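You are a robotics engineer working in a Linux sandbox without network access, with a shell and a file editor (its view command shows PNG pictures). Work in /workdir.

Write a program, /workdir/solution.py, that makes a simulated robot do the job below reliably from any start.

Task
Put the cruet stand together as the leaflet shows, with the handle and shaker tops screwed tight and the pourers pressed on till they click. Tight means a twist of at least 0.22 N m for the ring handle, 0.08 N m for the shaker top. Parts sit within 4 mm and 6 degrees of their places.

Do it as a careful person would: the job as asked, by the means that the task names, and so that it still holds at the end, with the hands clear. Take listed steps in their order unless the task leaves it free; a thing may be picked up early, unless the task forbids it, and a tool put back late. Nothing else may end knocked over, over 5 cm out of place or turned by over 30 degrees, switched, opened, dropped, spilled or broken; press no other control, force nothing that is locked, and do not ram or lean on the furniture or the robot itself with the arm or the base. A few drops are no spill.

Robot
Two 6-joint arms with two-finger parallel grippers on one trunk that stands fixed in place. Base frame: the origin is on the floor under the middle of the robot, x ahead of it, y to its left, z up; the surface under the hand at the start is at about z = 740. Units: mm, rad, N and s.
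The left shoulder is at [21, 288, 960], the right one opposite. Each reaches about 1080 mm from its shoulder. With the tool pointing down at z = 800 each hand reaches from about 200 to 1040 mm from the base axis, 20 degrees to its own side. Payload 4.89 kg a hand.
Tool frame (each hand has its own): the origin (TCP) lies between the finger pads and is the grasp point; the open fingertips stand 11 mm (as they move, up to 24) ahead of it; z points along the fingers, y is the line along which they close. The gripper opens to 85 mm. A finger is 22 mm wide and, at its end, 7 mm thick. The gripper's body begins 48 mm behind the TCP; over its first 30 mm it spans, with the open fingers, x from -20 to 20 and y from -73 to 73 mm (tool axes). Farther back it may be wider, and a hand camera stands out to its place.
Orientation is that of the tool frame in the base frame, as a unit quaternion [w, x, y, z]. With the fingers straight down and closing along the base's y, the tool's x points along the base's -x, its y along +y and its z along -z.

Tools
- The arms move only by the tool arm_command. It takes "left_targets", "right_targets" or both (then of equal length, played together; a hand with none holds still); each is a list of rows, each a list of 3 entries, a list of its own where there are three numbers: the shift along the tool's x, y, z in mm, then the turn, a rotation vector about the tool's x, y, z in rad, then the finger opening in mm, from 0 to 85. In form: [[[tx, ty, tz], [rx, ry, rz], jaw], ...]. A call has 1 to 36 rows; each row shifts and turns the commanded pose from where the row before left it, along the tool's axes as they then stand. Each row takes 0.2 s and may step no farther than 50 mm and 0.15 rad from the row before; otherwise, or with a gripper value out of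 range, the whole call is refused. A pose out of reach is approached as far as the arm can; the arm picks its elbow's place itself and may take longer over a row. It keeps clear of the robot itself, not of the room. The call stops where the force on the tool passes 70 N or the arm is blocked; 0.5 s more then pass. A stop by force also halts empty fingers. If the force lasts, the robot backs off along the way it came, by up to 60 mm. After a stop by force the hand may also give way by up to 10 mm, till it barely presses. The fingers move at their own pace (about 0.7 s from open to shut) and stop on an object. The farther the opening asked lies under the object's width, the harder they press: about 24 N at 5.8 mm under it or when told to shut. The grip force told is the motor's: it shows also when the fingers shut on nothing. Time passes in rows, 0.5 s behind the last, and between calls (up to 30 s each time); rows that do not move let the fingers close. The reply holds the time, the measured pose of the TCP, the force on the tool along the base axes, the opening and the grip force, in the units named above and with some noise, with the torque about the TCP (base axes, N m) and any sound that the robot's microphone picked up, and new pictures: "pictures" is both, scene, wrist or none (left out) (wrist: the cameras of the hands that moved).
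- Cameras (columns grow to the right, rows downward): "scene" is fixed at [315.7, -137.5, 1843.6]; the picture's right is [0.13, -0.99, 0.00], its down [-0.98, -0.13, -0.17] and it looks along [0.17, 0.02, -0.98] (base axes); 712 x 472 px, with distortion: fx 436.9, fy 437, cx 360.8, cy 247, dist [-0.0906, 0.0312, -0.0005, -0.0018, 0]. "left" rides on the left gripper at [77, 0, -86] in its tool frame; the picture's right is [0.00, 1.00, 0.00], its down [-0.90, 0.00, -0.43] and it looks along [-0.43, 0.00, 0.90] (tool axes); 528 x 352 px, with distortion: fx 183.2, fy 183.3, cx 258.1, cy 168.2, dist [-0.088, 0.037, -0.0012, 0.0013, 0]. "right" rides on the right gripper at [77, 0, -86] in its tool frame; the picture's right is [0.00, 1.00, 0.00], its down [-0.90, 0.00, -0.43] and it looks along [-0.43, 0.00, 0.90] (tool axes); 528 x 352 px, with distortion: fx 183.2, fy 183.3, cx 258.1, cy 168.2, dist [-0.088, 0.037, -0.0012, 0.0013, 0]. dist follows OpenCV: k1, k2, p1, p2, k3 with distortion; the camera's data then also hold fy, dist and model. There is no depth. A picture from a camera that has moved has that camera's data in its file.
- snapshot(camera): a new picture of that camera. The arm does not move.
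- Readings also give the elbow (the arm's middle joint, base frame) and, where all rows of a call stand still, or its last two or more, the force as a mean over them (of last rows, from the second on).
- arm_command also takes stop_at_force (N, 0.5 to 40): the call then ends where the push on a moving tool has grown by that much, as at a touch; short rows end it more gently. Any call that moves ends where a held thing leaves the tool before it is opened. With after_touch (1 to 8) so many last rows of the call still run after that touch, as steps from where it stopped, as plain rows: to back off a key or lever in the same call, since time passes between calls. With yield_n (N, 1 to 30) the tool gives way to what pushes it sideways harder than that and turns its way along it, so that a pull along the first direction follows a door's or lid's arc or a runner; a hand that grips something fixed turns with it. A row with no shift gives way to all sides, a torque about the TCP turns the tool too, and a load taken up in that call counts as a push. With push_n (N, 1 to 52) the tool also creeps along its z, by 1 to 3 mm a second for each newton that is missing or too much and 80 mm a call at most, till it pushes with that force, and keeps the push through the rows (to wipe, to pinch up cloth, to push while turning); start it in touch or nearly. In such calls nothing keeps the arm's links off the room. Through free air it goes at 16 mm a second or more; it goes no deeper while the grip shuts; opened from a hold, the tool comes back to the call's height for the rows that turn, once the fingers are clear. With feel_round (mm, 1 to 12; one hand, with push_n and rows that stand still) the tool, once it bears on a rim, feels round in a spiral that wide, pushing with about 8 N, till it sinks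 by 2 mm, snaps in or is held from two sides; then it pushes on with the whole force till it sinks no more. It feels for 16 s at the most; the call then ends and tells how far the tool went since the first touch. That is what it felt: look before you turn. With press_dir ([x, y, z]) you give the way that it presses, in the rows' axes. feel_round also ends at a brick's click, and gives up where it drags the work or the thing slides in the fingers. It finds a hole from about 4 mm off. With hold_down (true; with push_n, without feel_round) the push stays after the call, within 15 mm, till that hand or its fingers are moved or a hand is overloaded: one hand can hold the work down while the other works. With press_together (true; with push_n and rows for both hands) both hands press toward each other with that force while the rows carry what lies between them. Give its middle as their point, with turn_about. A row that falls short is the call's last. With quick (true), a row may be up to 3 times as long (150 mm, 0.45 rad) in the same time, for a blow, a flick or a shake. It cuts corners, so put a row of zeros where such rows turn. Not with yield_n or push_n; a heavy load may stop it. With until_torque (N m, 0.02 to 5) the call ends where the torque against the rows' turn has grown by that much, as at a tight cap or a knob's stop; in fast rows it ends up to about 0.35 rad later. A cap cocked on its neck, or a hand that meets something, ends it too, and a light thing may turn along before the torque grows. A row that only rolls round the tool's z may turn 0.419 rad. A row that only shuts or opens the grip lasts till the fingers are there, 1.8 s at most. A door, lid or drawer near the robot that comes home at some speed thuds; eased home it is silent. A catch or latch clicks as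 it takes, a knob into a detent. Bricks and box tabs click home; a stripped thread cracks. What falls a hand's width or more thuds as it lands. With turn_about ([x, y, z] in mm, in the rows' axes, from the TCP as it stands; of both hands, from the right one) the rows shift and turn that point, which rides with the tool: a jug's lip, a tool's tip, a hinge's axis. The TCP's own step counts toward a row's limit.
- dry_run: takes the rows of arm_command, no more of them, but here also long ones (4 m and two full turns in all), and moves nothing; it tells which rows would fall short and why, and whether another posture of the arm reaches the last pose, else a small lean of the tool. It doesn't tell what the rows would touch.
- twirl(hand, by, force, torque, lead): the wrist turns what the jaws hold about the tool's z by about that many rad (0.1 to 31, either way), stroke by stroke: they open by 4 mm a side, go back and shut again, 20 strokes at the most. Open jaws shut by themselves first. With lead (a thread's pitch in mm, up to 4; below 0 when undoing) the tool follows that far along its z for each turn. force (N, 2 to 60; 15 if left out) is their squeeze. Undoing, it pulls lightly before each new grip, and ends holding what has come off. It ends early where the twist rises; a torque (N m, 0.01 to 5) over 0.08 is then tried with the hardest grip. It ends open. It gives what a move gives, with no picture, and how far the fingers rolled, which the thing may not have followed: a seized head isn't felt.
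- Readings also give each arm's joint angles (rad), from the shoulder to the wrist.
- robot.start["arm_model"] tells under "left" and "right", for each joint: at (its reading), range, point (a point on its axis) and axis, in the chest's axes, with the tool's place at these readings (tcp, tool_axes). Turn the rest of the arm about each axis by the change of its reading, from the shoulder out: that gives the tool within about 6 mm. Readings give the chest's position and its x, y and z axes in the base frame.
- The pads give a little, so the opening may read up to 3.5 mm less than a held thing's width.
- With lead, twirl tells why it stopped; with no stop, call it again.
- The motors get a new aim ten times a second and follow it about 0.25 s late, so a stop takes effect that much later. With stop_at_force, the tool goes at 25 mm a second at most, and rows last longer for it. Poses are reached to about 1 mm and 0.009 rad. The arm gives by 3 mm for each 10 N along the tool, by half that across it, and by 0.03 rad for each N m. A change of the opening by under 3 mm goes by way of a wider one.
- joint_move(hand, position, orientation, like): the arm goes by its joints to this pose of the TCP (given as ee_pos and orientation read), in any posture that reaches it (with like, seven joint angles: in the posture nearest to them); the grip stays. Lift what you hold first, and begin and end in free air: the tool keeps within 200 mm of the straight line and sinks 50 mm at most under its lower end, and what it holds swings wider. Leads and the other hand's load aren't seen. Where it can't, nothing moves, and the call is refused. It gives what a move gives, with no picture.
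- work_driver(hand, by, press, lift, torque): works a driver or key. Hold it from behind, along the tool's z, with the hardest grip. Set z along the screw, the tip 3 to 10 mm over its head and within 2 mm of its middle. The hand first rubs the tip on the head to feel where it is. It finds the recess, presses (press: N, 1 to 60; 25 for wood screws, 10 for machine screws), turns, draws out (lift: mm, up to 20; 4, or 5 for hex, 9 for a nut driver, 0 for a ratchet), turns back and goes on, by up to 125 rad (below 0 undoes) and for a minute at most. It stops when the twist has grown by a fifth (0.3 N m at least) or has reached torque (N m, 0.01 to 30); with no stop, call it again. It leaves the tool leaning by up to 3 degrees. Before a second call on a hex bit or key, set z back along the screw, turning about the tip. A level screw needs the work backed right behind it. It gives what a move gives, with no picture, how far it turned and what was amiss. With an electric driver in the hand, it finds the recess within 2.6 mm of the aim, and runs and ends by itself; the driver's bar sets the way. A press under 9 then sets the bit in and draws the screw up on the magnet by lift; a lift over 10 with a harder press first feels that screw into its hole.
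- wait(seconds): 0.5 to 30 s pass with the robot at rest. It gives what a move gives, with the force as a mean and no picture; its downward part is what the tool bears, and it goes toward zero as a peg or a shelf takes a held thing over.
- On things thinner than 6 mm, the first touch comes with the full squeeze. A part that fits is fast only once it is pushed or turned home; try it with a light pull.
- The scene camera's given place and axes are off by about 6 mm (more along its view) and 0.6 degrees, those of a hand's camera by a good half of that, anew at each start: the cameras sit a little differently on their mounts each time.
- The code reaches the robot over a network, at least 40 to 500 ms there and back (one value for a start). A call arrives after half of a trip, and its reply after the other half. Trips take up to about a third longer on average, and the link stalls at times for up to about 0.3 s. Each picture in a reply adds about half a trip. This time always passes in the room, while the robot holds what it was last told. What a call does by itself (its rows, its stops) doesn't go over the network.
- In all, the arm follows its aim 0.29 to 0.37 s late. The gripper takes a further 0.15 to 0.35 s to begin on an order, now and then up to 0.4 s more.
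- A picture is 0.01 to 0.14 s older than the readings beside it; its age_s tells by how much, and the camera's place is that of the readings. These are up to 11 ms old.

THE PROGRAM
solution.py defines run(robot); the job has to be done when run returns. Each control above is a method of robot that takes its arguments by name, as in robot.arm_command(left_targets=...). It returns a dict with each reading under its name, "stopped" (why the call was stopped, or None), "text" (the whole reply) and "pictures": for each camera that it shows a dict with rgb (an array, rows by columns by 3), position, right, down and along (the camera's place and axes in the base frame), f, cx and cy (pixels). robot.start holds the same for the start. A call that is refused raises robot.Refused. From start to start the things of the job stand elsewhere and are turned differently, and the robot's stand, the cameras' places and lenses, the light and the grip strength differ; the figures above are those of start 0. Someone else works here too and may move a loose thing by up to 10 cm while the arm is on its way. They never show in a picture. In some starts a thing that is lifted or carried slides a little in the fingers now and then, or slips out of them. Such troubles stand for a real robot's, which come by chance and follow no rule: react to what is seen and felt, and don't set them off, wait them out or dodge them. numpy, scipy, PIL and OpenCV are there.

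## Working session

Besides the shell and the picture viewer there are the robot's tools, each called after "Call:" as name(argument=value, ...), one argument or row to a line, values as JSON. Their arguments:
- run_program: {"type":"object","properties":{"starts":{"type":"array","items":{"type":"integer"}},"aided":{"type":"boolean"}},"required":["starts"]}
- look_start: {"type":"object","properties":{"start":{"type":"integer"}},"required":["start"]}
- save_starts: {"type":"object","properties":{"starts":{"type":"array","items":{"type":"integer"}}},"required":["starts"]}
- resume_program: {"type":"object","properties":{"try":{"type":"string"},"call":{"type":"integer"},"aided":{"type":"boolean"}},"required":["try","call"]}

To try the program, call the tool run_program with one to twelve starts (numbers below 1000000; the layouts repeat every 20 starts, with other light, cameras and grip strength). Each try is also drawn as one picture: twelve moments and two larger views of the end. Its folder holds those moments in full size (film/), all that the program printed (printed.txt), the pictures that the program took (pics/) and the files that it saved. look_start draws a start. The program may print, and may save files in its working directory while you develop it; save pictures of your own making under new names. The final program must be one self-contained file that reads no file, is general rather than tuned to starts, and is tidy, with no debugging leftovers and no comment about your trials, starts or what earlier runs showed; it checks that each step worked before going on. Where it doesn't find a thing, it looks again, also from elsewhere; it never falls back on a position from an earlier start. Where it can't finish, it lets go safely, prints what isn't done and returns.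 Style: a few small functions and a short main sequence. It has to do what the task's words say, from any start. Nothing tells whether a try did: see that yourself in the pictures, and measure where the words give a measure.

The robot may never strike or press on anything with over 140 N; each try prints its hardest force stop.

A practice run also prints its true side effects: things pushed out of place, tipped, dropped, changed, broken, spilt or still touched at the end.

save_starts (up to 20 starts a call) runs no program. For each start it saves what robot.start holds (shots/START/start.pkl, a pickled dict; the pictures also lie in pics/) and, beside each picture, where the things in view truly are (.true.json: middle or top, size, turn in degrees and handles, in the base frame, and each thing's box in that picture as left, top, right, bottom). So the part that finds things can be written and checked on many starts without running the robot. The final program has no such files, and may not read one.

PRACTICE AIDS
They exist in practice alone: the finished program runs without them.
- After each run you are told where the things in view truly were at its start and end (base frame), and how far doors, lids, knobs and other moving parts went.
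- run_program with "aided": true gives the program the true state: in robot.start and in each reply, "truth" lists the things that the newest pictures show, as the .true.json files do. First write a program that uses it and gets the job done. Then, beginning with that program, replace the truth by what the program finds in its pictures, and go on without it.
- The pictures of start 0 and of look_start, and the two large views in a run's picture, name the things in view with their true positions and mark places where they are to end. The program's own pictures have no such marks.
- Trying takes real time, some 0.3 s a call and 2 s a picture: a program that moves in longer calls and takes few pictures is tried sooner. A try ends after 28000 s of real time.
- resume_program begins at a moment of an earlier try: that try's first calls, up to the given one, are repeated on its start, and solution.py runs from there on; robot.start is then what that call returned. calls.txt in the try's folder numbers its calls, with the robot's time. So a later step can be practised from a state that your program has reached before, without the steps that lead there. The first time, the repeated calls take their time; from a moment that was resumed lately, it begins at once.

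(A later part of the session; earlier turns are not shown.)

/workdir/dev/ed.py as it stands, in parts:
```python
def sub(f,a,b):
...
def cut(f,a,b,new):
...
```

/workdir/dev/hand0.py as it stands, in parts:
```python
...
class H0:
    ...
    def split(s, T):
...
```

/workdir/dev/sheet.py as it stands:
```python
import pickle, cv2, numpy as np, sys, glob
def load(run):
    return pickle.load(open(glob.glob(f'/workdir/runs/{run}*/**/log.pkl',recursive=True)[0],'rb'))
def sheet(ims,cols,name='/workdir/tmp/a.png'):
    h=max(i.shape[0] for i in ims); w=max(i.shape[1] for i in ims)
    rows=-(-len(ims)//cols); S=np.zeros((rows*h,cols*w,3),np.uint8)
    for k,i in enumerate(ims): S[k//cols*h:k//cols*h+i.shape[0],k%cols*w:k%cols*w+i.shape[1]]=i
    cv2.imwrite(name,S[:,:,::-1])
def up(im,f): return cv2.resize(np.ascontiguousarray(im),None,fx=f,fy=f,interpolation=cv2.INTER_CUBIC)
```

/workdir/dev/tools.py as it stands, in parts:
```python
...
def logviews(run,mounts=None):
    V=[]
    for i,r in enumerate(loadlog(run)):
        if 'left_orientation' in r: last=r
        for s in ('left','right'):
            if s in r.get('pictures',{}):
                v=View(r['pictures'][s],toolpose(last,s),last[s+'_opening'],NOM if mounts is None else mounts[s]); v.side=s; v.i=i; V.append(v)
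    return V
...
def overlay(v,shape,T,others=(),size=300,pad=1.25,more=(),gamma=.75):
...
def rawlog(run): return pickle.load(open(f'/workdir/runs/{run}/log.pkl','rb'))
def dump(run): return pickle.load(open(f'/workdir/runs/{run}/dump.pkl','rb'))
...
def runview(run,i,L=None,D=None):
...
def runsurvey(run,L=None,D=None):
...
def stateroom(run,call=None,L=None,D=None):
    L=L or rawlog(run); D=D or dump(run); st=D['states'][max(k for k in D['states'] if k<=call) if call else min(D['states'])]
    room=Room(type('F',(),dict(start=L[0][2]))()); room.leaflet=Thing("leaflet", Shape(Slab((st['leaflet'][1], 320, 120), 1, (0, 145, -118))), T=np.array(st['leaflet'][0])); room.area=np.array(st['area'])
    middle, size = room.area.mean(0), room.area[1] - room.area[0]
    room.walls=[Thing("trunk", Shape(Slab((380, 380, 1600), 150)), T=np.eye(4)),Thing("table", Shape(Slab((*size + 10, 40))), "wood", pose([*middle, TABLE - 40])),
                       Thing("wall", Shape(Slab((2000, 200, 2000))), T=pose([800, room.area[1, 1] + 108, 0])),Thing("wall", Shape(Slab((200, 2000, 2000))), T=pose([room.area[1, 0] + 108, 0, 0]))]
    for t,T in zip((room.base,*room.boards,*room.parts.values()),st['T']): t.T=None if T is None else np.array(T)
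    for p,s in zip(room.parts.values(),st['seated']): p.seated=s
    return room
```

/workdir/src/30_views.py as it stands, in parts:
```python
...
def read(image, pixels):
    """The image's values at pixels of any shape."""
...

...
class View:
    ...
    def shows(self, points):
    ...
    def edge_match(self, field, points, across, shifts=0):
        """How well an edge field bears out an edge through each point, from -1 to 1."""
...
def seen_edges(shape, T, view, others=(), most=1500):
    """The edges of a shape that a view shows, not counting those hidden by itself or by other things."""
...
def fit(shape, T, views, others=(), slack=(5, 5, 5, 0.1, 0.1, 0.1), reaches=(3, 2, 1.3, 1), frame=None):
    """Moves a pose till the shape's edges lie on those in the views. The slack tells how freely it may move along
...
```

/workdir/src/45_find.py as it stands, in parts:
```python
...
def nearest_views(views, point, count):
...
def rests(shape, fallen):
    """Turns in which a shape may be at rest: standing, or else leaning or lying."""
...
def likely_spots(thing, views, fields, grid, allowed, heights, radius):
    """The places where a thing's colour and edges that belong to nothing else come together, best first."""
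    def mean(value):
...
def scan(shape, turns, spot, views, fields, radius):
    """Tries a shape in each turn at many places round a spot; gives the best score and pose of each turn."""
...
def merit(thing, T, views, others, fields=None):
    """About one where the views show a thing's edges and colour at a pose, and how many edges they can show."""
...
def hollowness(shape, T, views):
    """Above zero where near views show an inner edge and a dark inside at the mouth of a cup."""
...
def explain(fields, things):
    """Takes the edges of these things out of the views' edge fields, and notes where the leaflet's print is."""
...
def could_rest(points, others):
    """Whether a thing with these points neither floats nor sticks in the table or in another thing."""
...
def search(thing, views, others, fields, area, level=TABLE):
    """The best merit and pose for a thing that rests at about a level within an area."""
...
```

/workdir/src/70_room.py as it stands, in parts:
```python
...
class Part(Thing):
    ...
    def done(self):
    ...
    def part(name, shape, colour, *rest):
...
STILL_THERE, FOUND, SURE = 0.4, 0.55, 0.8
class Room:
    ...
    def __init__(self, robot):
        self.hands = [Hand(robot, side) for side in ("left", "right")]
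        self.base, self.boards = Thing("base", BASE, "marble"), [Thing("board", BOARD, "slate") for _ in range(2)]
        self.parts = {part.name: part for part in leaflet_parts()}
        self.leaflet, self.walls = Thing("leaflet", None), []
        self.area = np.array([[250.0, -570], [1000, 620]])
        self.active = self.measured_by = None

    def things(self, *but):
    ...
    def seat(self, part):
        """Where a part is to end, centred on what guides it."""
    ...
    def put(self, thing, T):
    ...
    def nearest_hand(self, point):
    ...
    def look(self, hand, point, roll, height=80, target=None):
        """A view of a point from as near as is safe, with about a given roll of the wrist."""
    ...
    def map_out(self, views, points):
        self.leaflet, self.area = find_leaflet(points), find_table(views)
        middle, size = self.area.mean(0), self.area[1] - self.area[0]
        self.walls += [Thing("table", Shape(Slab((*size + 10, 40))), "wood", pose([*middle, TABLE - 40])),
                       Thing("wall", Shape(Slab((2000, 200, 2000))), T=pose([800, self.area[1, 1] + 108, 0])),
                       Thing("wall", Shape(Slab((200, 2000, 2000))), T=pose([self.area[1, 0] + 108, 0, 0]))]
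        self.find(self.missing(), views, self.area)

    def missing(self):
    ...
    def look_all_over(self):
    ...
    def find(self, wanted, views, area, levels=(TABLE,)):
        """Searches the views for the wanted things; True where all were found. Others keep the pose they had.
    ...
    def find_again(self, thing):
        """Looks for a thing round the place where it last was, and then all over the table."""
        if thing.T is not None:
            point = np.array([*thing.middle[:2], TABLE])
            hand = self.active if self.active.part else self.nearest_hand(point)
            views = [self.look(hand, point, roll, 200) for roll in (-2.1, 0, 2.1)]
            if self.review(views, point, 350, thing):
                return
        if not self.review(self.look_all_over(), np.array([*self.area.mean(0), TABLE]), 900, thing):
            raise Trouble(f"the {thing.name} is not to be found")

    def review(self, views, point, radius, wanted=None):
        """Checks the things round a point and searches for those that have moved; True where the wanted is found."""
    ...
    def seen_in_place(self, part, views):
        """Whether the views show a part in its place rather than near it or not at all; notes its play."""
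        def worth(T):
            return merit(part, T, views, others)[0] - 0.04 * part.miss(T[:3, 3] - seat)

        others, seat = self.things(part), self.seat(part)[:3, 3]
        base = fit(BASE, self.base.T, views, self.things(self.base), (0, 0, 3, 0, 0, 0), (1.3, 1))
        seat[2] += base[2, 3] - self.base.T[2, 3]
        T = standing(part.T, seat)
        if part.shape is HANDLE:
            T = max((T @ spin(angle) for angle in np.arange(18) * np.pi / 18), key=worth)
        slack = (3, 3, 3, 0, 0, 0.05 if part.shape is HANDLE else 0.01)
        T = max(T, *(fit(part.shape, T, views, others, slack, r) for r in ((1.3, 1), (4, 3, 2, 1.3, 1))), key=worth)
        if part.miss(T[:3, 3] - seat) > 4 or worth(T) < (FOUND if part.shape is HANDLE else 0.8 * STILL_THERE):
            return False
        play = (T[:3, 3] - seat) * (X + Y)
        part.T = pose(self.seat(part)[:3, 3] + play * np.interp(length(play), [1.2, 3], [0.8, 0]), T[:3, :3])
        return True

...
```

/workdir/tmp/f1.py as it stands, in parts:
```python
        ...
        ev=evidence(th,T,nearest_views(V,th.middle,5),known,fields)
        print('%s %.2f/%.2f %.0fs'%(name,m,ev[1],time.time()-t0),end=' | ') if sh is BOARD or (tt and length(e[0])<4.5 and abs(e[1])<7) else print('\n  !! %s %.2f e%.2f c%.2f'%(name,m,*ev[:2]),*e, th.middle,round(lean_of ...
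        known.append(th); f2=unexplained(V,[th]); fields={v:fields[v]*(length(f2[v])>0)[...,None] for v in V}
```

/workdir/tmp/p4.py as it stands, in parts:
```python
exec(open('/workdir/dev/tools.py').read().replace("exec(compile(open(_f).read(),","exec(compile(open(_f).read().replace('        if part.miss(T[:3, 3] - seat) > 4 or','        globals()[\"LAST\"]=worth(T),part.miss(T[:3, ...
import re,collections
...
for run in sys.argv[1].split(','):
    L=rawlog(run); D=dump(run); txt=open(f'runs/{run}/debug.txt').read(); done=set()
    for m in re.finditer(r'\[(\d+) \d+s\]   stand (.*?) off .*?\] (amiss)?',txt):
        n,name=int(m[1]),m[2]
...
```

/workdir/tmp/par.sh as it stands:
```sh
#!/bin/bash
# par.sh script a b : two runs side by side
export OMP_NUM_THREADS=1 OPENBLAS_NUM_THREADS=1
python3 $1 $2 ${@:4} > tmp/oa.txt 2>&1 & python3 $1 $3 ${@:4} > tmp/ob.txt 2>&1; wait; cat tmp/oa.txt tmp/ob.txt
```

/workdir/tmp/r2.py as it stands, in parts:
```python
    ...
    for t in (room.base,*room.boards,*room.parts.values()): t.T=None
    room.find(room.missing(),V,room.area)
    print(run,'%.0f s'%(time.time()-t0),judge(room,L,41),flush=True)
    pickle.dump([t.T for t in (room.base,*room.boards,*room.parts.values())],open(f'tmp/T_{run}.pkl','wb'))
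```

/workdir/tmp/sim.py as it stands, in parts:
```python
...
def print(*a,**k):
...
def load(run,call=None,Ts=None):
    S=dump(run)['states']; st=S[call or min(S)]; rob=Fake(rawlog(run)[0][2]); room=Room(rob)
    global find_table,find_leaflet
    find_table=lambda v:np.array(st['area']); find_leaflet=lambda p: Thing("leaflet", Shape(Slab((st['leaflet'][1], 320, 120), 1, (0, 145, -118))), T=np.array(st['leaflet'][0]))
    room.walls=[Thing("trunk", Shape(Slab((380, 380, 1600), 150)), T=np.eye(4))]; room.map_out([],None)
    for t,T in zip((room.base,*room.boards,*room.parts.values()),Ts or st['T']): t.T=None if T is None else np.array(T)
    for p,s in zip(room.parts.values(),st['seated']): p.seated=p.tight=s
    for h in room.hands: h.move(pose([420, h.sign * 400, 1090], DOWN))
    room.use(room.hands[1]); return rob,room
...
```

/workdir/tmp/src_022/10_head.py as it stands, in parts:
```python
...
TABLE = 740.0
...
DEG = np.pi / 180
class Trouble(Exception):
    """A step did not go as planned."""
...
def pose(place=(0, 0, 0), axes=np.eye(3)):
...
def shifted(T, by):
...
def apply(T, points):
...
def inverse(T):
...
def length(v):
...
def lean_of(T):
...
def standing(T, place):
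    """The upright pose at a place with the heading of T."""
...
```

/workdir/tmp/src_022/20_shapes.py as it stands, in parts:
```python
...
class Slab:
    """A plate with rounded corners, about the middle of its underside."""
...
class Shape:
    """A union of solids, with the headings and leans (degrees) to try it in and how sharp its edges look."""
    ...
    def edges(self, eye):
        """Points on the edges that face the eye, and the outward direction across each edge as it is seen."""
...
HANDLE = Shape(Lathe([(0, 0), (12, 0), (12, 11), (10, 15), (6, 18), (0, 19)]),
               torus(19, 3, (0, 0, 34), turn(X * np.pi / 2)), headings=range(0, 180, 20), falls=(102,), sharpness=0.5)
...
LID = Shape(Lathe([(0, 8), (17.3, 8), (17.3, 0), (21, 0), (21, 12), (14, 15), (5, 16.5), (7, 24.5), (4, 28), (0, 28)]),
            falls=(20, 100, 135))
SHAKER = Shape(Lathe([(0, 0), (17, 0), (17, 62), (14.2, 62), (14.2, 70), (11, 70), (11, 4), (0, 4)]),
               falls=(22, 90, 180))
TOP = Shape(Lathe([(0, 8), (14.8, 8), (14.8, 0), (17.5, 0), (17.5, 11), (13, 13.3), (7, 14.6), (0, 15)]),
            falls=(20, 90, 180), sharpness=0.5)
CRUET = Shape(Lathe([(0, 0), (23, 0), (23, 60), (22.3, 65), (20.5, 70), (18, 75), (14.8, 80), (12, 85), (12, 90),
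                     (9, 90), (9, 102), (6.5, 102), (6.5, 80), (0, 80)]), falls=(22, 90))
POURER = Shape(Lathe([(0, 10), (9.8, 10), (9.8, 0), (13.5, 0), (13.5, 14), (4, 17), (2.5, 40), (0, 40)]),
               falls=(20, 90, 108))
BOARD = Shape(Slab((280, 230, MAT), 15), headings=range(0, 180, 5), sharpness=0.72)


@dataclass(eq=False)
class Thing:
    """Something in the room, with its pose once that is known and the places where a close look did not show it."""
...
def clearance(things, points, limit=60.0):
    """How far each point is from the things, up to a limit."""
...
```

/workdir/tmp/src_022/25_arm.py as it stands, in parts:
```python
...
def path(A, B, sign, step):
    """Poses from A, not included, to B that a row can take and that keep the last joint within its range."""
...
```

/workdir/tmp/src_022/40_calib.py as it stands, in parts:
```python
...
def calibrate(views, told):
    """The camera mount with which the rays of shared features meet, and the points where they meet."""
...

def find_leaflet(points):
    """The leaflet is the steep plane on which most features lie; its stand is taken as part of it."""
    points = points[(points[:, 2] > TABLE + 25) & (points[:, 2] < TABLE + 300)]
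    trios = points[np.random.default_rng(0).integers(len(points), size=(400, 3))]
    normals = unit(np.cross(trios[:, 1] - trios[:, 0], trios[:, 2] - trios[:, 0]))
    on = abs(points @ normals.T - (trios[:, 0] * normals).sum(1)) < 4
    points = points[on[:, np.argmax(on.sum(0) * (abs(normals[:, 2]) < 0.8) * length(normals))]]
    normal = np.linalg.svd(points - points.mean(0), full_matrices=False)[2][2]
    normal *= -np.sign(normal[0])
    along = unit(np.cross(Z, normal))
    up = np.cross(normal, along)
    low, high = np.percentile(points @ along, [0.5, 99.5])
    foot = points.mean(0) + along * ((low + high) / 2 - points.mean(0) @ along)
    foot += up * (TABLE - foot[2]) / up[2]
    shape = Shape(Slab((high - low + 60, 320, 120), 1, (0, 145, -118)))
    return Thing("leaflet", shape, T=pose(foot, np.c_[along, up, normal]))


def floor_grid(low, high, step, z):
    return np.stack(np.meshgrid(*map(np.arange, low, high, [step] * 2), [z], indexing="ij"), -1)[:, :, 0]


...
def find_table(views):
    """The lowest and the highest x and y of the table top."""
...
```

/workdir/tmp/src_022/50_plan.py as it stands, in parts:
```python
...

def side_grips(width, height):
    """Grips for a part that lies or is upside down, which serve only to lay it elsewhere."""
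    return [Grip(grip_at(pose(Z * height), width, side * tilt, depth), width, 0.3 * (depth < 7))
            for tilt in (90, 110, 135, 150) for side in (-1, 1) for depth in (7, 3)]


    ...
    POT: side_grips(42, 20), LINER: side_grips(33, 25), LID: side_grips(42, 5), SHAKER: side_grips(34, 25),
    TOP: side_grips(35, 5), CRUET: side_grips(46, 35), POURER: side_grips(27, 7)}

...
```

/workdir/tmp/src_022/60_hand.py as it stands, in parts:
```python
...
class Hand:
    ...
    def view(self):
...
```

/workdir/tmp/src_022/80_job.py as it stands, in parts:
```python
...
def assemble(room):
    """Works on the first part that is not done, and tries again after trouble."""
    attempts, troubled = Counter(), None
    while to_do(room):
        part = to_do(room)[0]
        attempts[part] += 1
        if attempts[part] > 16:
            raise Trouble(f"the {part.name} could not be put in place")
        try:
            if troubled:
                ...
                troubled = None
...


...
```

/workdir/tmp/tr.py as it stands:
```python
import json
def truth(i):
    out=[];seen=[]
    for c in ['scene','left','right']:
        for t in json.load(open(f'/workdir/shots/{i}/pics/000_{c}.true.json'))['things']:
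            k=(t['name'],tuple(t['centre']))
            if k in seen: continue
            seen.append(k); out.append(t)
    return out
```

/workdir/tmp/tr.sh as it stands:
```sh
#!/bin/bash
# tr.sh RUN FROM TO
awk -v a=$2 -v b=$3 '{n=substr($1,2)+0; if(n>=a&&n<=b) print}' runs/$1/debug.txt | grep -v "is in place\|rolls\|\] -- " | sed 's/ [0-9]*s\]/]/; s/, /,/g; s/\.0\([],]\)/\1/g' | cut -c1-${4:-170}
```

```bash
cd /workdir && cat > tmp/p10.py <<'EOF'
exec(open('/workdir/dev/tools.py').read())
import re,collections
def trial(room,part,views):
    g=room.parts[part.guide]; part.T=room.seat(part)
    (a,n),(b,m)=merit(g,g.T,views,room.things(g,part)),merit(g,g.T,views,room.things(g))
    return '%.2f/%.2f'%(hollowness(g.shape,g.T,views),(a*(n+10)-b*(m+10))/(n-m+1))
R=collections.defaultdict(lambda:([],[]))
for run in sys.argv[1].split(','):
    L=rawlog(run); D=dump(run); txt=open(f'runs/{run}/debug.txt').read(); done=set()
    for m in re.finditer(r'\[(\d+) \d+s\]   stand (.*?) off .*?\] (amiss)?',txt):
        n,name=int(m[1]),m[2]
        if name in done: continue
        done.add(name)
        room=stateroom(run,n,L,D); part=room.parts[name]; part.seated=True; room.put(room.base,[T for k,nm,T in D['fits'] if nm=='base' and k<=n][-1])
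        views=[runview(run,k,L,D) for k in range(n-3,n+1) if L[k][2]['pictures']][-2:]
        if part.shape in (LID,TOP,POURER): R[name][0].append(trial(room,part,views))
        part.T=room.seat(part)
        nxt=[p for p in room.parts.values() if not p.seated]
        if nxt and nxt[0].shape in (LID,TOP,POURER): R[nxt[0].name][1].append(trial(room,nxt[0],views))
for k,(a,b) in R.items(): print(k,'IN',*a,' ABSENT',*b)
EOF
tmp/par.sh tmp/p10.py 021_start4,018_start2,022_start18,022_start15 021_start7,019_start0,022_start5,022_start12
```

```text
lid IN -1.10/0.01 -0.87/0.01 -1.37/-0.01 -1.33/-0.01  ABSENT 0.34/1.28 0.03/1.14 0.48/1.39 0.50/1.44
salt top IN -0.73/0.51 -1.00/0.24  ABSENT -0.07/1.07 0.04/1.12 0.11/0.98
pepper top IN -0.77/0.04 -0.92/0.39  ABSENT -0.13/0.99 0.28/0.88
green pourer IN -1.15/0.09 -1.06/0.05 -0.43/0.16  ABSENT -1.19/0.95 -1.17/1.03 -0.73/1.12
red pourer IN -0.96/0.20 -0.39/0.14 -0.54/0.01  ABSENT -1.00/1.03 -0.36/1.10 -0.50/1.08
lid IN -0.97/0.02 -0.99/0.01 -1.28/0.01 -1.03/0.01  ABSENT 0.28/1.12 0.41/1.29 0.18/1.30 0.29/1.27
salt top IN -0.57/0.65 -0.88/0.53 -1.09/0.11  ABSENT -0.25/0.94 -0.29/0.79 0.20/0.91 -0.10/1.15
pepper top IN -1.32/0.06 -0.99/0.07 -0.81/-0.01  ABSENT -0.41/0.83 0.03/1.02 -0.51/0.11
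green pourer IN -1.18/0.13 -1.22/0.13 -1.09/0.22 -1.16/0.07  ABSENT -1.29/0.98 -1.24/0.93 -1.14/1.05 -1.24/1.08
red pourer IN -0.85/0.16 -0.80/0.22 -1.15/0.13 -0.60/0.16  ABSENT -0.92/0.95 -0.92/0.82 -1.14/1.03 -0.59/1.10
```

```bash
cd /workdir && cat > tmp/ed1.py <<'EOF'
exec(open('dev/ed.py').read())
f='src/70_room.py'
sub(f,"        T = standing(part.T, seat)\n","        T = standing(self.base.T, seat)\n")
sub(f,"worth(T) < (FOUND if part.shape is HANDLE else 0.8 * STILL_THERE):","worth(T) < (0.8 * STILL_THERE if part.shape is SHAKER else FOUND):")
sub(f,'''        """Looks for a thing round the place where it last was, and then all over the table."""
''','''        """Looks for a thing round the place where it last was, and then all over the table.
        A part that is nowhere else may stand in its place, where it is harder to make out."""
''')
sub(f,'''        if not self.review(self.look_all_over(), np.array([*self.area.mean(0), TABLE]), 900, thing):
            raise Trouble(f"the {thing.name} is not to be found")
''','''        if self.review(self.look_all_over(), np.array([*self.area.mean(0), TABLE]), 900, thing):
            return
        if isinstance(thing, Part):
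            point = apply(self.seat(thing), thing.shape.middle)
            if self.seen_in_place(thing, [self.look(self.nearest_hand(point), point, roll) for roll in (-2, 0, 2)]):
                return
        raise Trouble(f"the {thing.name} is not to be found")
''')
f='src/80_job.py'
sub(f,"attempts[part] > 16","attempts[part] > 24")
EOF
python3 tmp/ed1.py; grep -n "find_again" src/*.py; sed -n '/def seat/,/def exposed/p' src/70_room.py
```

```text
src/70_room.py:217:    def find_again(self, thing):
src/70_room.py:292:            self.find_again(self.base)
src/80_job.py:17:        room.find_again(part)
src/80_job.py:271:        room.find_again(part)
src/80_job.py:291:    room.find_again(part)
    def seat(self, part):
        """Where a part is to end, centred on what guides it."""
        T = self.base.T @ pose(part.place)
        if part.guide:
            guide = self.parts[part.guide]
            T[:2, 3] = apply(guide.T, np.subtract(part.place, guide.place))[:2]
        return T

    def in_place(self, part):
        return bool(part.miss((part.T - self.seat(part))[:3, 3]) < 3 and lean_of(part.T) < 0.06)

    def exposed(self):
```

```bash
cd /workdir && cat > tmp/ed1.py <<'EOF'
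exec(open('dev/ed.py').read())
f='src/70_room.py'
sub(f,'''        T = self.base.T @ pose(part.place)
        if part.guide:
            guide = self.parts[part.guide]
''','''        T, guide = self.base.T @ pose(part.place), self.parts.get(part.guide)
        if guide and guide.seated:
''')
EOF
python3 tmp/ed1.py; tmp/par.sh tmp/r2.py 022_start15 022_start17; tmp/par.sh tmp/sim.py 022_start15 022_start17 && ./mk.sh dev/dbg.py && rm -rf tmp/src_023 && cp -r src tmp/src_023
```

```text
022_start15 70 s []
022_start17 95 s ['ring handle 0.70', 'MISSING red cruet 0.17']
== 022_start15  right coaster(10) l t0; | 420 calls 110 pics 764 s; cpu 75
== 022_start17 Traceback (most recent call last):
  File "/workdir/tmp/sim.py", line 51, in <module>
    dry(rob,room)
    ~~~^^^^^^^^^^
  File "/workdir/tmp/sim.py", line 45, in dry
    try: assemble(room)
         ~~~~~~~~^^^^^^
  File "/workdir/src/80_job.py", line 369, in assemble
    (fasten if part.seated else bring)(room, part)
    ~~~~~~~~~~~~~~~~~~~~~~~~~~~~~~~~~~^^^^^^^^^^^^
  File "/workdir/src/80_job.py", line 305, in bring
    plan = plan_step(room, part)
  File "/workdir/src/80_job.py", line 272, in plan_step
    blocker = resting_on(room, part)
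  File "/workdir/src/80_job.py", line 112, in resting_on
    above = (part.points[::3] + Z * np.arange(6, 100, 6)[:, None, None]).reshape(-1, 3)
             ^^^^^^^^^^^
  File "/workdir/src/20_shapes.py", line 173, in points
    return apply(self.T, self.shape.points)
  File "/workdir/src/10_head.py", line 54, in apply
    return (np.reshape(points, (-1, 3)) @ T[:3, :3].T + T[:3, 3]).reshape(np.shape(points))
                                          ~^^^^^^^^
TypeError: 'NoneType' object is not subscriptable
```

```bash
cd /workdir && tmp/tr.sh 022_start17 0 70 700 | cut -c1-700 | head -5; cat > tmp/p1.py <<'EOF'
exec(open('/workdir/dev/tools.py').read())
run='022_start17'; L=rawlog(run); D=dump(run); V=runsurvey(run,L,D)[:18]; room=stateroom(run,None,L,D)
p=room.parts['red cruet']; T0=p.T.copy(); print(p.middle, lean_of(p.T)/DEG)
near=nearest_views(V,p.middle,5); others=room.things(p)
print('merit at old',merit(p,T0,near,others))
sheet([overlay(v,p.shape,T0,others) for v in near],5)
p.T=None
for tag,known in (('all',room.things()),('big',[room.leaflet,room.base,*room.boards,room.parts['gallery'],room.parts['green cruet']])):
  fields={v:v.field for v in V}; explain(fields,known)
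  area=np.clip(room.area,room.area[0]+18,room.area[1]-18)
  grid=floor_grid(*area,5,TABLE); solid=[o for o in known if o.shape is not BOARD]
  allowed=clearance(solid,grid+12*Z,10.)>0
  turns=rests(p.shape,True)
  for spot in likely_spots(p,V,fields,grid,allowed,[12],p.shape.reach)[:3]:
    f=sorted(scan(p.shape,turns,spot,nearest_views(V,spot+15*Z,4),fields,p.shape.reach),key=lambda q:-q[0])[:3]
    print(tag,spot,[(round(s,2),apply(T,p.shape.middle).round(),round(lean_of(T)/DEG)) for s,T in f])
  print(search(p,V,known,fields,area)[0], could_rest(apply(T0,p.shape.points),solid), clearance([room.leaflet],apply(T0,p.shape.points)).min())
EOF
python3 tmp/p1.py
```

```text
[41]   find False [('base',([643,-2,816],0)),('board',([666,-250,744],0)),('board',([665,250,744],0)),('left coaster',([697,165,754],0)),('right coaster',([781,56,744],0)),('gallery',([775,318,754],0)),('stem',([766,170,792],0)),('ring handle',([568,261,777],0)),('pot',([892,-285,767],0)),('liner',([790,-17,772],0)),('lid',([625,-244,763],0)),('salt shaker',([594,-471,775],0)),('pepper shaker',([507,-79,775],0)),('salt top',([791,-78,747],0)),('pepper top',([692,-266,756],0)),('green cruet',([756,-432,791],0)),('red cruet',None),('green pourer',([408,-69,760],0)),('red pourer',([473,-382,760],0))]
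[41] find cpu 88
[67]   find False [('red cruet',None)]Traceback (most recent call last):
  File "/workdir/tmp/p1.py", line 3, in <module>
    p=room.parts['red cruet']; T0=p.T.copy(); print(p.middle, lean_of(p.T)/DEG)
                                  ^^^^^^^^
AttributeError: 'NoneType' object has no attribute 'copy'
```

View /workdir/tmp/a.png

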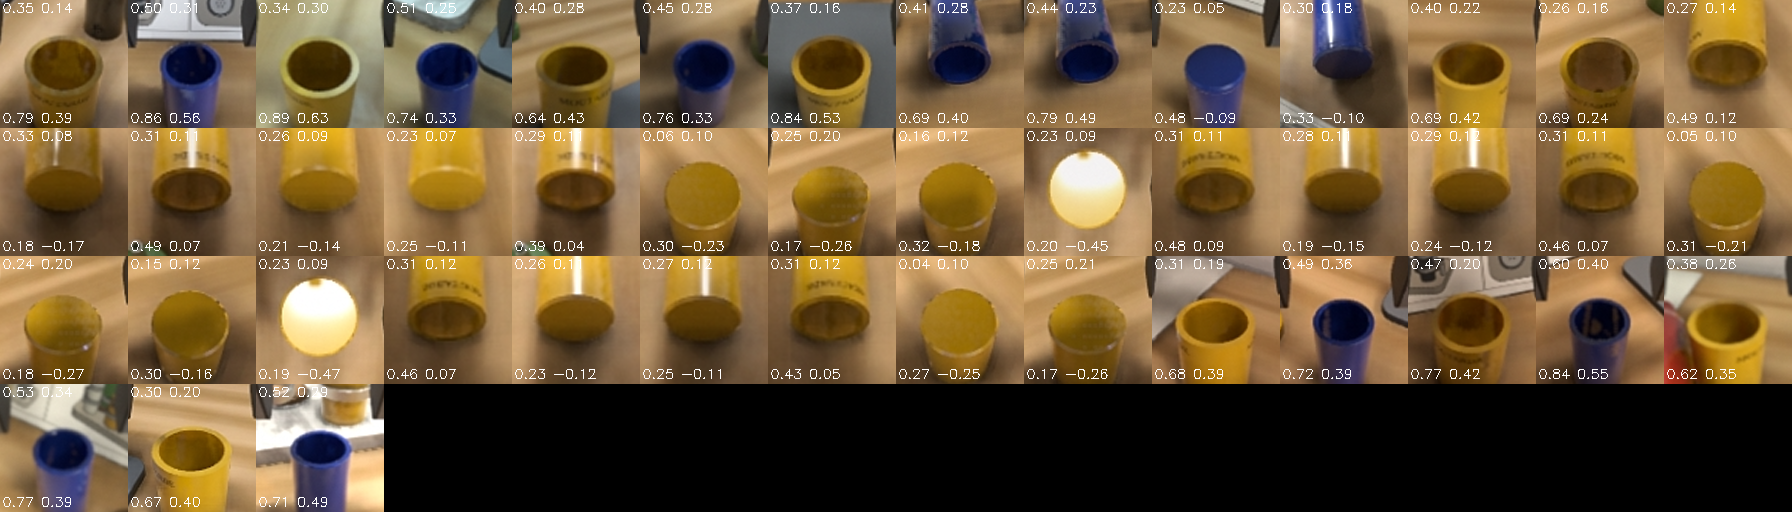

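```bash
cd /workdir && cat > tmp/p1.py <<'EOF'
exec(open('/workdir/dev/tools.py').read())
run='022_start17'; L=rawlog(run); D=dump(run); V=runsurvey(run,L,D)[:18]; room=stateroom(run,None,L,D)
p=room.parts['red cruet']; c=np.array([883,-242,763.])
near=nearest_views(V,c,5); others=room.things(p)
cands=[fit(CRUET,pose(c,a)@pose(-CRUET.middle),near,others) for a in rests(CRUET,True)[8:]]
T0=max(cands,key=lambda T:merit(p,T,near,others)[0]); print('merit',merit(p,T0,near,others),apply(T0,CRUET.middle),T0[:3,2])
sheet([overlay(v,p.shape,T0,others) for v in near],5)
p.T=None
for tag,known in (('all',room.things()),('big',[room.leaflet,room.base,*room.boards,room.parts['gallery'],room.parts['green cruet']])):
  fields={v:v.field for v in V}; explain(fields,known)
  area=np.clip(room.area,room.area[0]+18,room.area[1]-18)
  grid=floor_grid(*area,5,TABLE); solid=[o for o in known if o.shape is not BOARD]
  allowed=clearance(solid,grid+12*Z,10.)>0
  turns=rests(p.shape,True)
  for spot in likely_spots(p,V,fields,grid,allowed,[12],p.shape.reach)[:3]:
    f=sorted(scan(p.shape,turns,spot,nearest_views(V,spot+15*Z,4),fields,p.shape.reach),key=lambda q:-q[0])[:3]
    print(tag,spot,[(round(s,2),apply(T,p.shape.middle).round(),round(lean_of(T)/DEG)) for s,T in f])
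  print(search(p,V,known,fields,area)[0], could_rest(apply(T0,p.shape.points),solid), clearance([room.leaflet],apply(T0,p.shape.points)).min())
print(room.leaflet.T,room.leaflet.shape.half)
EOF
python3 tmp/p1.py
```

```text
merit (np.float64(1.0333603620529175), 359) [ 884.04 -241.17  761.96] [0.93 0.38 0.01]
all [ 853. -262.  740.] [(np.float64(0.25), array([ 865., -243.,  796.]), 22), (np.float64(0.23), array([ 880., -250.,  772.]), 90), (np.float64(0.21), array([ 865., -254.,  796.]), 22)]
all [1018.  393.  740.] [(np.float64(0.14), array([1045.,  366.,  763.]), 90), (np.float64(0.12), array([991., 366., 763.]), 90), (np.float64(0.12), array([1041.,  366.,  772.]), 90)]
all [1018.  608.  740.] [(np.float64(0.1), array([1041.,  581.,  772.]), 90), (np.float64(0.1), array([1041.,  581.,  772.]), 90), (np.float64(0.09), array([1041.,  581.,  772.]), 90)]
0.04125220644640413 False -8.124053079077555
big [ 868. -267.  740.] [(np.float64(0.32), array([ 864., -244.,  796.]), 22), (np.float64(0.27), array([ 856., -240.,  796.]), 22), (np.float64(0.26), array([ 880., -252.,  772.]), 90)]
big [ 473. -377.  740.] [(np.float64(0.12), array([ 469., -369.,  796.]), 22), (np.float64(0.09), array([ 485., -369.,  805.]), 22), (np.float64(0.08), array([ 465., -381.,  796.]), 22)]
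big [1018.  393.  740.] [(np.float64(0.14), array([1045.,  366.,  763.]), 90), (np.float64(0.12), array([991., 366., 763.]), 90), (np.float64(0.12), array([1041.,  366.,  772.]), 90)]
0.17300042702305848 False -8.124053079077555
[[ -0.03   0.5   -0.86 839.62]
 [ -1.    -0.02   0.03   0.81]
 [  0.     0.86   0.5  740.  ]
 [  0.     0.     0.     1.  ]] [219.71 160.    60.  ]
```

View /workdir/tmp/a.png

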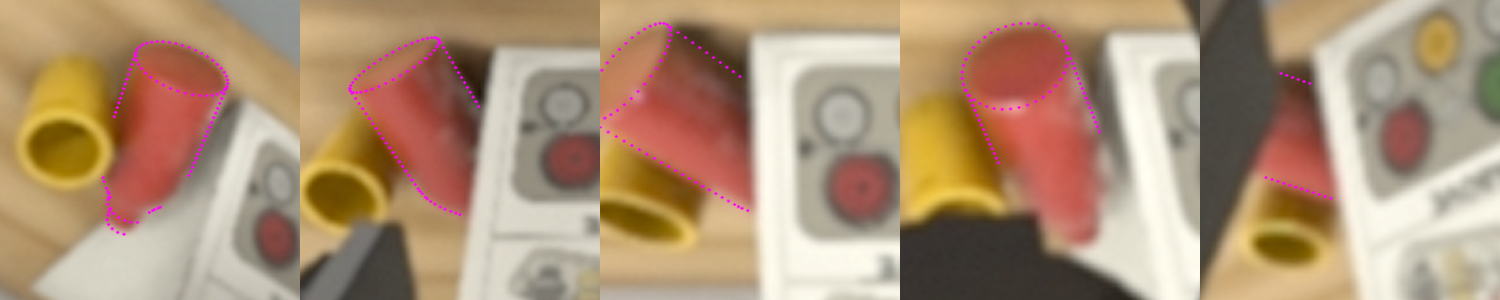

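```bash
cd /workdir && cat > tmp/p11.py <<'EOF'
exec(open('/workdir/dev/tools.py').read())
run='022_start17'; L=rawlog(run); D=dump(run); V=runsurvey(run,L,D); room=stateroom(run,None,L,D)
lf=room.leaflet; ims=[]
for c in (np.array([900,-200,790.]),np.array([900,200,790.])):
    for v in nearest_views(V,c,12)[::2][:6]:
        im=np.ascontiguousarray(v.rgb).copy(); ims.append(im)
sheet(ims,4)
for run in sorted(os.listdir('runs')):
    if run>='020' and os.path.exists(f'runs/{run}/dump.pkl'):
        st=next(iter(dump(run)['states'].values())); T=np.array(st['leaflet'][0]); print(run,'w %.0f'%(st['leaflet'][1]-60),T[:3,3].round(),T[:3,2],st['area'])
EOF
python3 tmp/p11.py
```

```text
020_start1 w 385 [793. 101. 740.] [-0.87  0.01  0.5 ] [[225.0, -465.0], [990.0, 725.0]]
020_start10 w 400 [927. 177. 740.] [-0.86 -0.01  0.5 ] [[350.0, -415.0], [1140.0, 775.0]]
020_start18 w 407 [936. 140. 740.] [-0.86 -0.    0.5 ] [[350.0, -415.0], [1140.0, 775.0]]
020_start4 w 383 [819.  -4. 740.] [-0.87  0.    0.5 ] [[250.0, -565.0], [1040.0, 630.0]]
020_start8 w 383 [847.  43. 740.] [-0.87  0.01  0.5 ] [[250.0, -565.0], [1040.0, 630.0]]
020_start9 w 376 [790.  11. 740.] [-0.87 -0.03  0.5 ] [[225.0, -565.0], [990.0, 630.0]]
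021_start18 w 405 [936. 153. 740.] [-0.86  0.    0.51] [[350.0, -415.0], [1140.0, 775.0]]
021_start4 w 385 [819.  -7. 740.] [-0.87  0.    0.5 ] [[250.0, -565.0], [1040.0, 630.0]]
021_start7 w 385 [794. 112. 740.] [-0.87  0.01  0.5 ] [[220.0, -465.0], [990.0, 725.0]]
022_start10 w 369 [929. 180. 740.] [-0.87 -0.    0.5 ] [[350.0, -415.0], [1140.0, 775.0]]
022_start12 w 384 [849.  53. 740.] [-0.87  0.01  0.5 ] [[250.0, -515.0], [1040.0, 680.0]]
022_start15 w 388 [786. 102. 740.] [-0.87  0.    0.5 ] [[230.0, -465.0], [990.0, 725.0]]
022_start17 w 379 [840.   1. 740.] [-0.86  0.03  0.5 ] [[250.0, -565.0], [1040.0, 630.0]]
022_start18 w 418 [937. 146. 740.] [-0.87  0.    0.5 ] [[350.0, -415.0], [1140.0, 775.0]]
022_start5 w 384 [840.  98. 740.] [-0.87 -0.02  0.5 ] [[250.0, -465.0], [1040.0, 725.0]]
```

View /workdir/tmp/a.png

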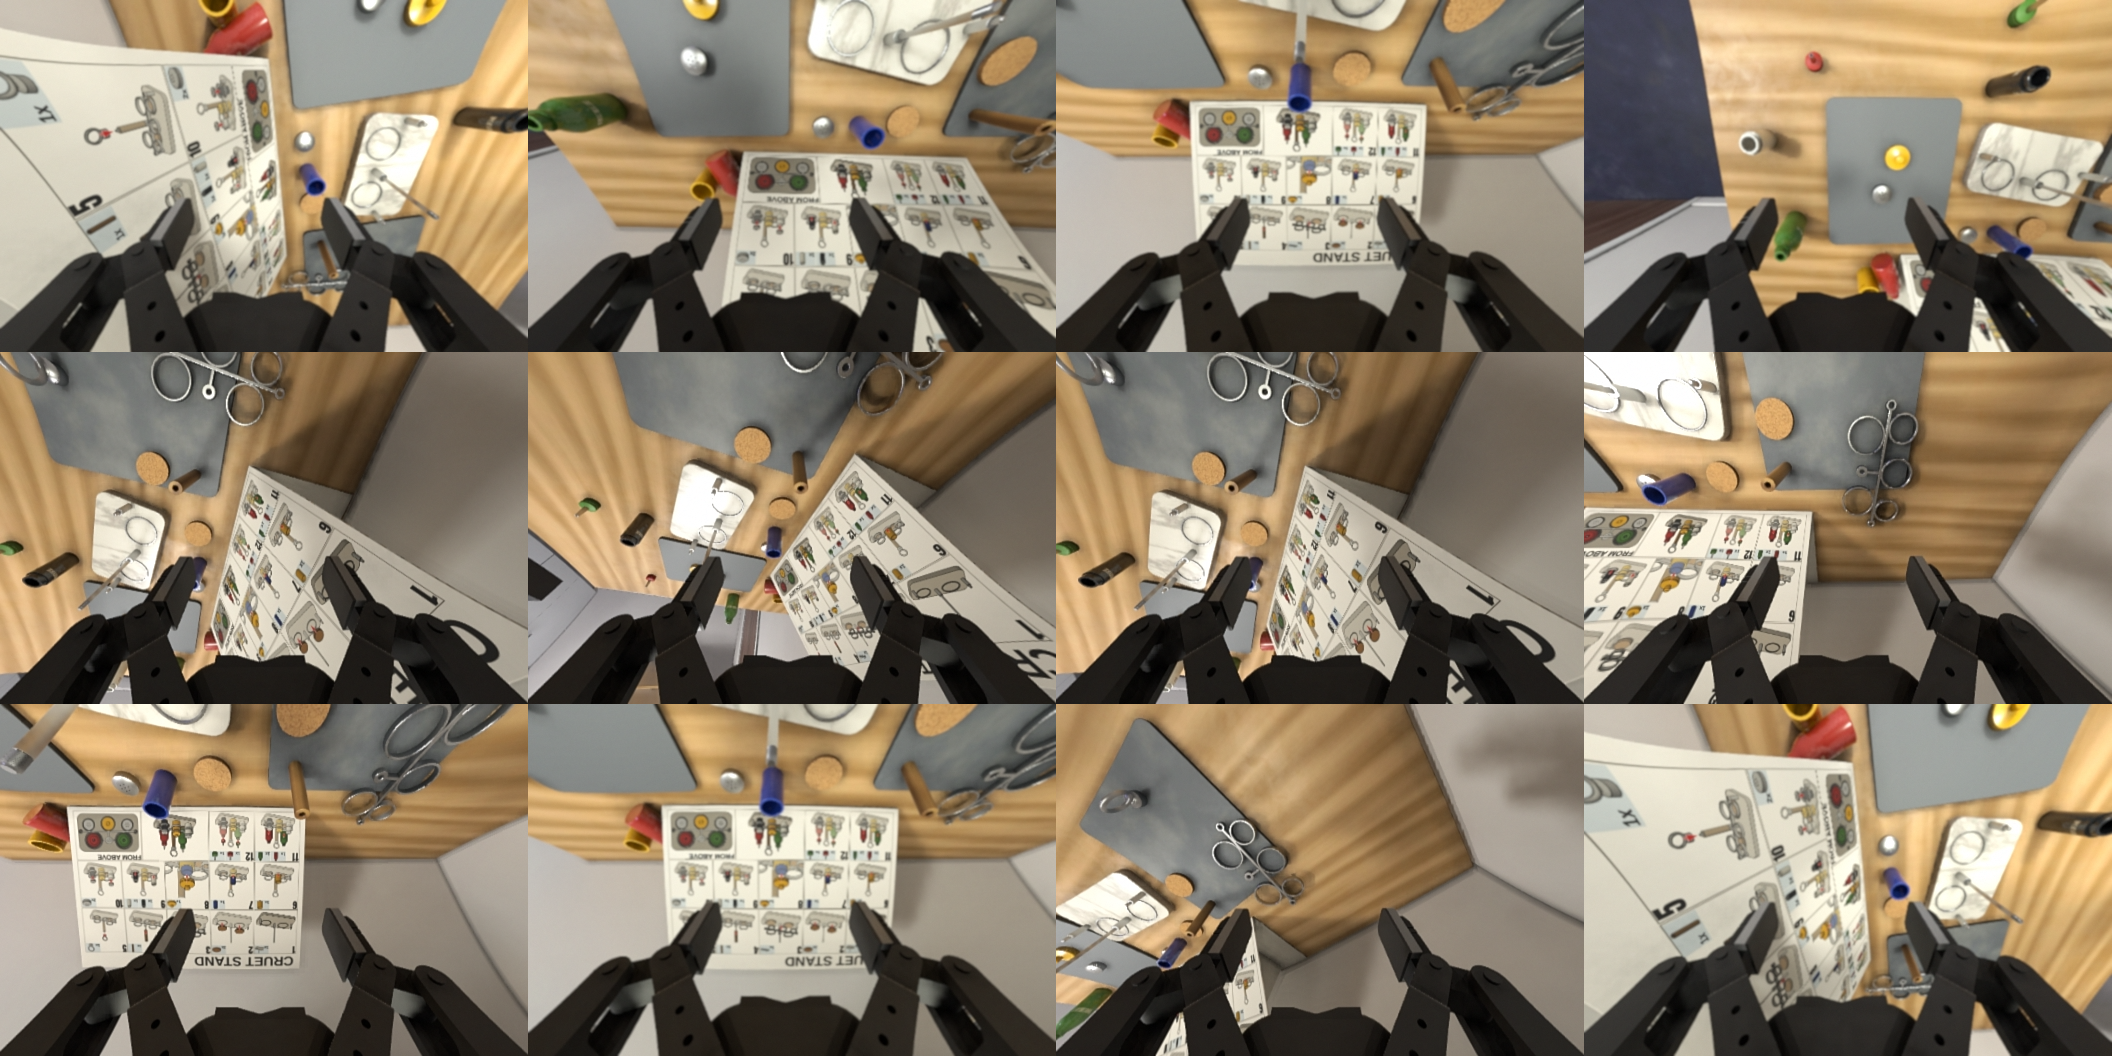

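```bash
cd /workdir && cat > tmp/p12.py <<'EOF'
exec(open('/workdir/dev/tools.py').read())
ims=[]
for run in sys.argv[1].split(','):
    L=rawlog(run); D=dump(run); V=runsurvey(run,L,D)[:18]; room=stateroom(run,None,L,D); T=room.leaflet.T; o=room.things(room.leaflet)
    def prof(pts,across,d,rng):
        out=[]
        for s in rng:
            e=[]
            for v in V:
                P=apply(T,pts+s*d); ok=v.shows(P)&(length(P-v.eye)<520)
                if ok.sum()>3: e+=list(v.edge_match(v.field,P[ok],np.tile(T[:3,:3]@across,(ok.sum(),1))))
            out.append(np.mean(e) if e else 0)
        out=np.array(out); pk=[i for i in range(1,len(out)-1) if out[i]>=out[i-1] and out[i]>out[i+1] and out[i]>.3]
        return [(float(rng[i]),round(float(out[i]),2)) for i in pk]
    ys=np.c_[np.zeros(30),np.linspace(10,200,30),np.zeros(30)]; xs=np.c_[np.linspace(-180,180,30),np.zeros((30,2))]
    print(run,T[:3,3].round(1),'L',prof(ys,X,X,np.arange(-250,-170,1.)),'R',prof(ys,X,X,np.arange(170,250,1.)),'bot',prof(xs,Y,Y,np.arange(-20,25,1.)),'top',prof(xs,Y,Y,np.arange(270,350,1.)))
EOF
tmp/par.sh tmp/p12.py 022_start17,022_start18,021_start7 022_start10,022_start5,020_start9
```

```text
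022_start17 [839.6   0.8 740. ] L [(-205.0, 0.83)] R [(216.0, 0.74)] bot [(5.0, 0.76), (18.0, 0.31)] top [(301.0, 0.3), (307.0, 0.56)]
022_start18 [936.5 145.8 740. ] L [(-214.0, 0.92)] R [(206.0, 0.74)] bot [(6.0, 0.86), (18.0, 0.36)] top [(276.0, 0.37), (306.0, 0.66)]
021_start7 [794.4 111.5 740. ] L [(-209.0, 0.8)] R [(211.0, 0.65)] bot [(6.0, 0.74)] top [(306.0, 0.63)]
022_start10 [929.2 180.1 740. ] L [(-202.0, 0.9)] R [(219.0, 0.7)] bot [(5.0, 0.84), (17.0, 0.32)] top [(277.0, 0.41), (307.0, 0.61)]
022_start5 [840.1  98.4 740. ] L [(-209.0, 0.88)] R [(212.0, 0.74)] bot [(6.0, 0.8), (17.0, 0.34)] top [(276.0, 0.38), (306.0, 0.62)]
020_start9 [790.4  11.3 740. ] L [(-201.0, 0.79)] R [(219.0, 0.7)] bot [(6.0, 0.73), (18.0, 0.3)] top [(274.0, 0.36), (277.0, 0.47), (307.0, 0.57)]
```

```bash
cd /workdir && cat > tmp/ed1.py <<'EOF'
exec(open('dev/ed.py').read())
f='src/20_shapes.py'
sub(f,'''headings=range(0, 180, 5), sharpness=0.72)
''','''headings=range(0, 180, 5), sharpness=0.72)
# The leaflet's printed card, and the same with the space that its stand takes.
CARD, LEAFLET = Shape(Slab((420, 300, 1), 1, (0, 156, 0))), Shape(Slab((426, 314, 120), 1, (0, 153, -118)))
''')
f='src/40_calib.py'
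sub(f,'''def find_leaflet(points):
    """The leaflet is the steep plane on which most features lie; its stand is taken as part of it."""''','''def find_leaflet(views, points):
    """The leaflet's pose: in the steep plane on which most features lie, where the views show its edges."""''')
cut(f,'    shape = Shape(Slab((high - low','def floor_grid','''    T, shifts = pose(foot, np.c_[along, up, normal]), np.arange(-50, 50)[:, None, None] * along
    match = sum(view.edge_match(view.field, *seen_edges(CARD, T, view), shifts).sum(1) for view in views)
    return shifted(T, shifts[match.argmax(), 0])


''')
f='src/70_room.py'
sub(f,'Thing("leaflet", None)','Thing("leaflet", LEAFLET)')
sub(f,'self.leaflet, self.area = find_leaflet(points), find_table(views)','self.leaflet.T, self.area = find_leaflet(views, points), find_table(views)')
f='src/50_plan.py'
sub(f,'CRUET: side_grips(46, 35),','CRUET: side_grips(46, 35) + side_grips(46, 14, 0.6),')
sub(f,'def side_grips(width, height):','def side_grips(width, height, cost=0.0):')
sub(f,'width, 0.3 * (depth < 7))','width, cost + 0.3 * (depth < 7))')
sub(f,'''TOP: side_grips(35, 5), CRUET: side_grips(46, 35) + side_grips(46, 14, 0.6), POURER: side_grips(27, 7)}''','''TOP: side_grips(35, 5), POURER: side_grips(27, 7), CRUET: side_grips(46, 35) + side_grips(46, 14, 0.6)}''')
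# dev tools
f='dev/tools.py'
sub(f,'''room.leaflet=Thing("leaflet", Shape(Slab((st['leaflet'][1], 320, 120), 1, (0, 145, -118))), T=np.array(st['leaflet'][0]))''','''room.leaflet.T=np.array(st['leaflet'][0])''')
f='dev/dbg.py'
sub(f,'''lambda p: Thing("leaflet", Shape(Slab((st['leaflet'][1], 320, 120), 1, (0, 145, -118))), T=np.array(st['leaflet'][0]))''','''lambda v, p: np.array(st['leaflet'][0])''')
f='tmp/sim.py'
sub(f,'''lambda p: Thing("leaflet", Shape(Slab((st['leaflet'][1], 320, 120), 1, (0, 145, -118))), T=np.array(st['leaflet'][0]))''','''lambda v,p: np.array(Ts.pop() if Ts and len(Ts)>19 else st['leaflet'][0])''')
f='tmp/r2.py'
sub(f,'''    room.find(room.missing(),V,room.area)
''','''    pts=np.vstack([calibrate([v for v in V if v.side==s],h.mount)[1] for s,h in zip(('left','right'),room.hands)]); old=room.leaflet.T
    room.leaflet.T=find_leaflet(V,pts); print('leaflet shift %.0f'%apply(inverse(old),room.leaflet.T[:3,3])[0],end=' ')
    room.find(room.missing(),V,room.area)
''')
sub(f,"pickle.dump([t.T for t in (room.base,*room.boards,*room.parts.values())]","pickle.dump([t.T for t in (room.base,*room.boards,*room.parts.values(),room.leaflet)]")
EOF
python3 tmp/ed1.py; tmp/par.sh tmp/r2.py 022_start17,020_start9 022_start10,021_start4; tmp/par.sh tmp/sim.py 022_start17 020_start9
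```

```text
leaflet shift 5 022_start17 102 s ['ring handle 0.70', 'MISSING red cruet 0.19']
leaflet shift 9 020_start9 85 s []
leaflet shift 9 022_start10 66 s []
leaflet shift 1 021_start4 80 s []
== 022_start17 Traceback (most recent call last):
  File "/workdir/tmp/sim.py", line 51, in <module>
    dry(rob,room)
    ~~~^^^^^^^^^^
  File "/workdir/tmp/sim.py", line 45, in dry
    try: assemble(room)
         ~~~~~~~~^^^^^^
  File "/workdir/src/80_job.py", line 369, in assemble
    (fasten if part.seated else bring)(room, part)
    ~~~~~~~~~~~~~~~~~~~~~~~~~~~~~~~~~~^^^^^^^^^^^^
  File "/workdir/src/80_job.py", line 305, in bring
    plan = plan_step(room, part)
  File "/workdir/src/80_job.py", line 272, in plan_step
    blocker = resting_on(room, part)
  File "/workdir/src/80_job.py", line 112, in resting_on
    above = (part.points[::3] + Z * np.arange(6, 100, 6)[:, None, None]).reshape(-1, 3)
             ^^^^^^^^^^^
  File "/workdir/src/20_shapes.py", line 175, in points
    return apply(self.T, self.shape.points)
  File "/workdir/src/10_head.py", line 54, in apply
    return (np.reshape(points, (-1, 3)) @ T[:3, :3].T + T[:3, 3]).reshape(np.shape(points))
                                          ~^^^^^^^^
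TypeError: 'NoneType' object is not subscriptable
== 020_start9 Standing the liner on a free spot.  liner(89) l t60; Standing the red cruet on a free spot.  red cruet(88) r t60; | 469 calls 126 pics 870 s; cpu 85
```

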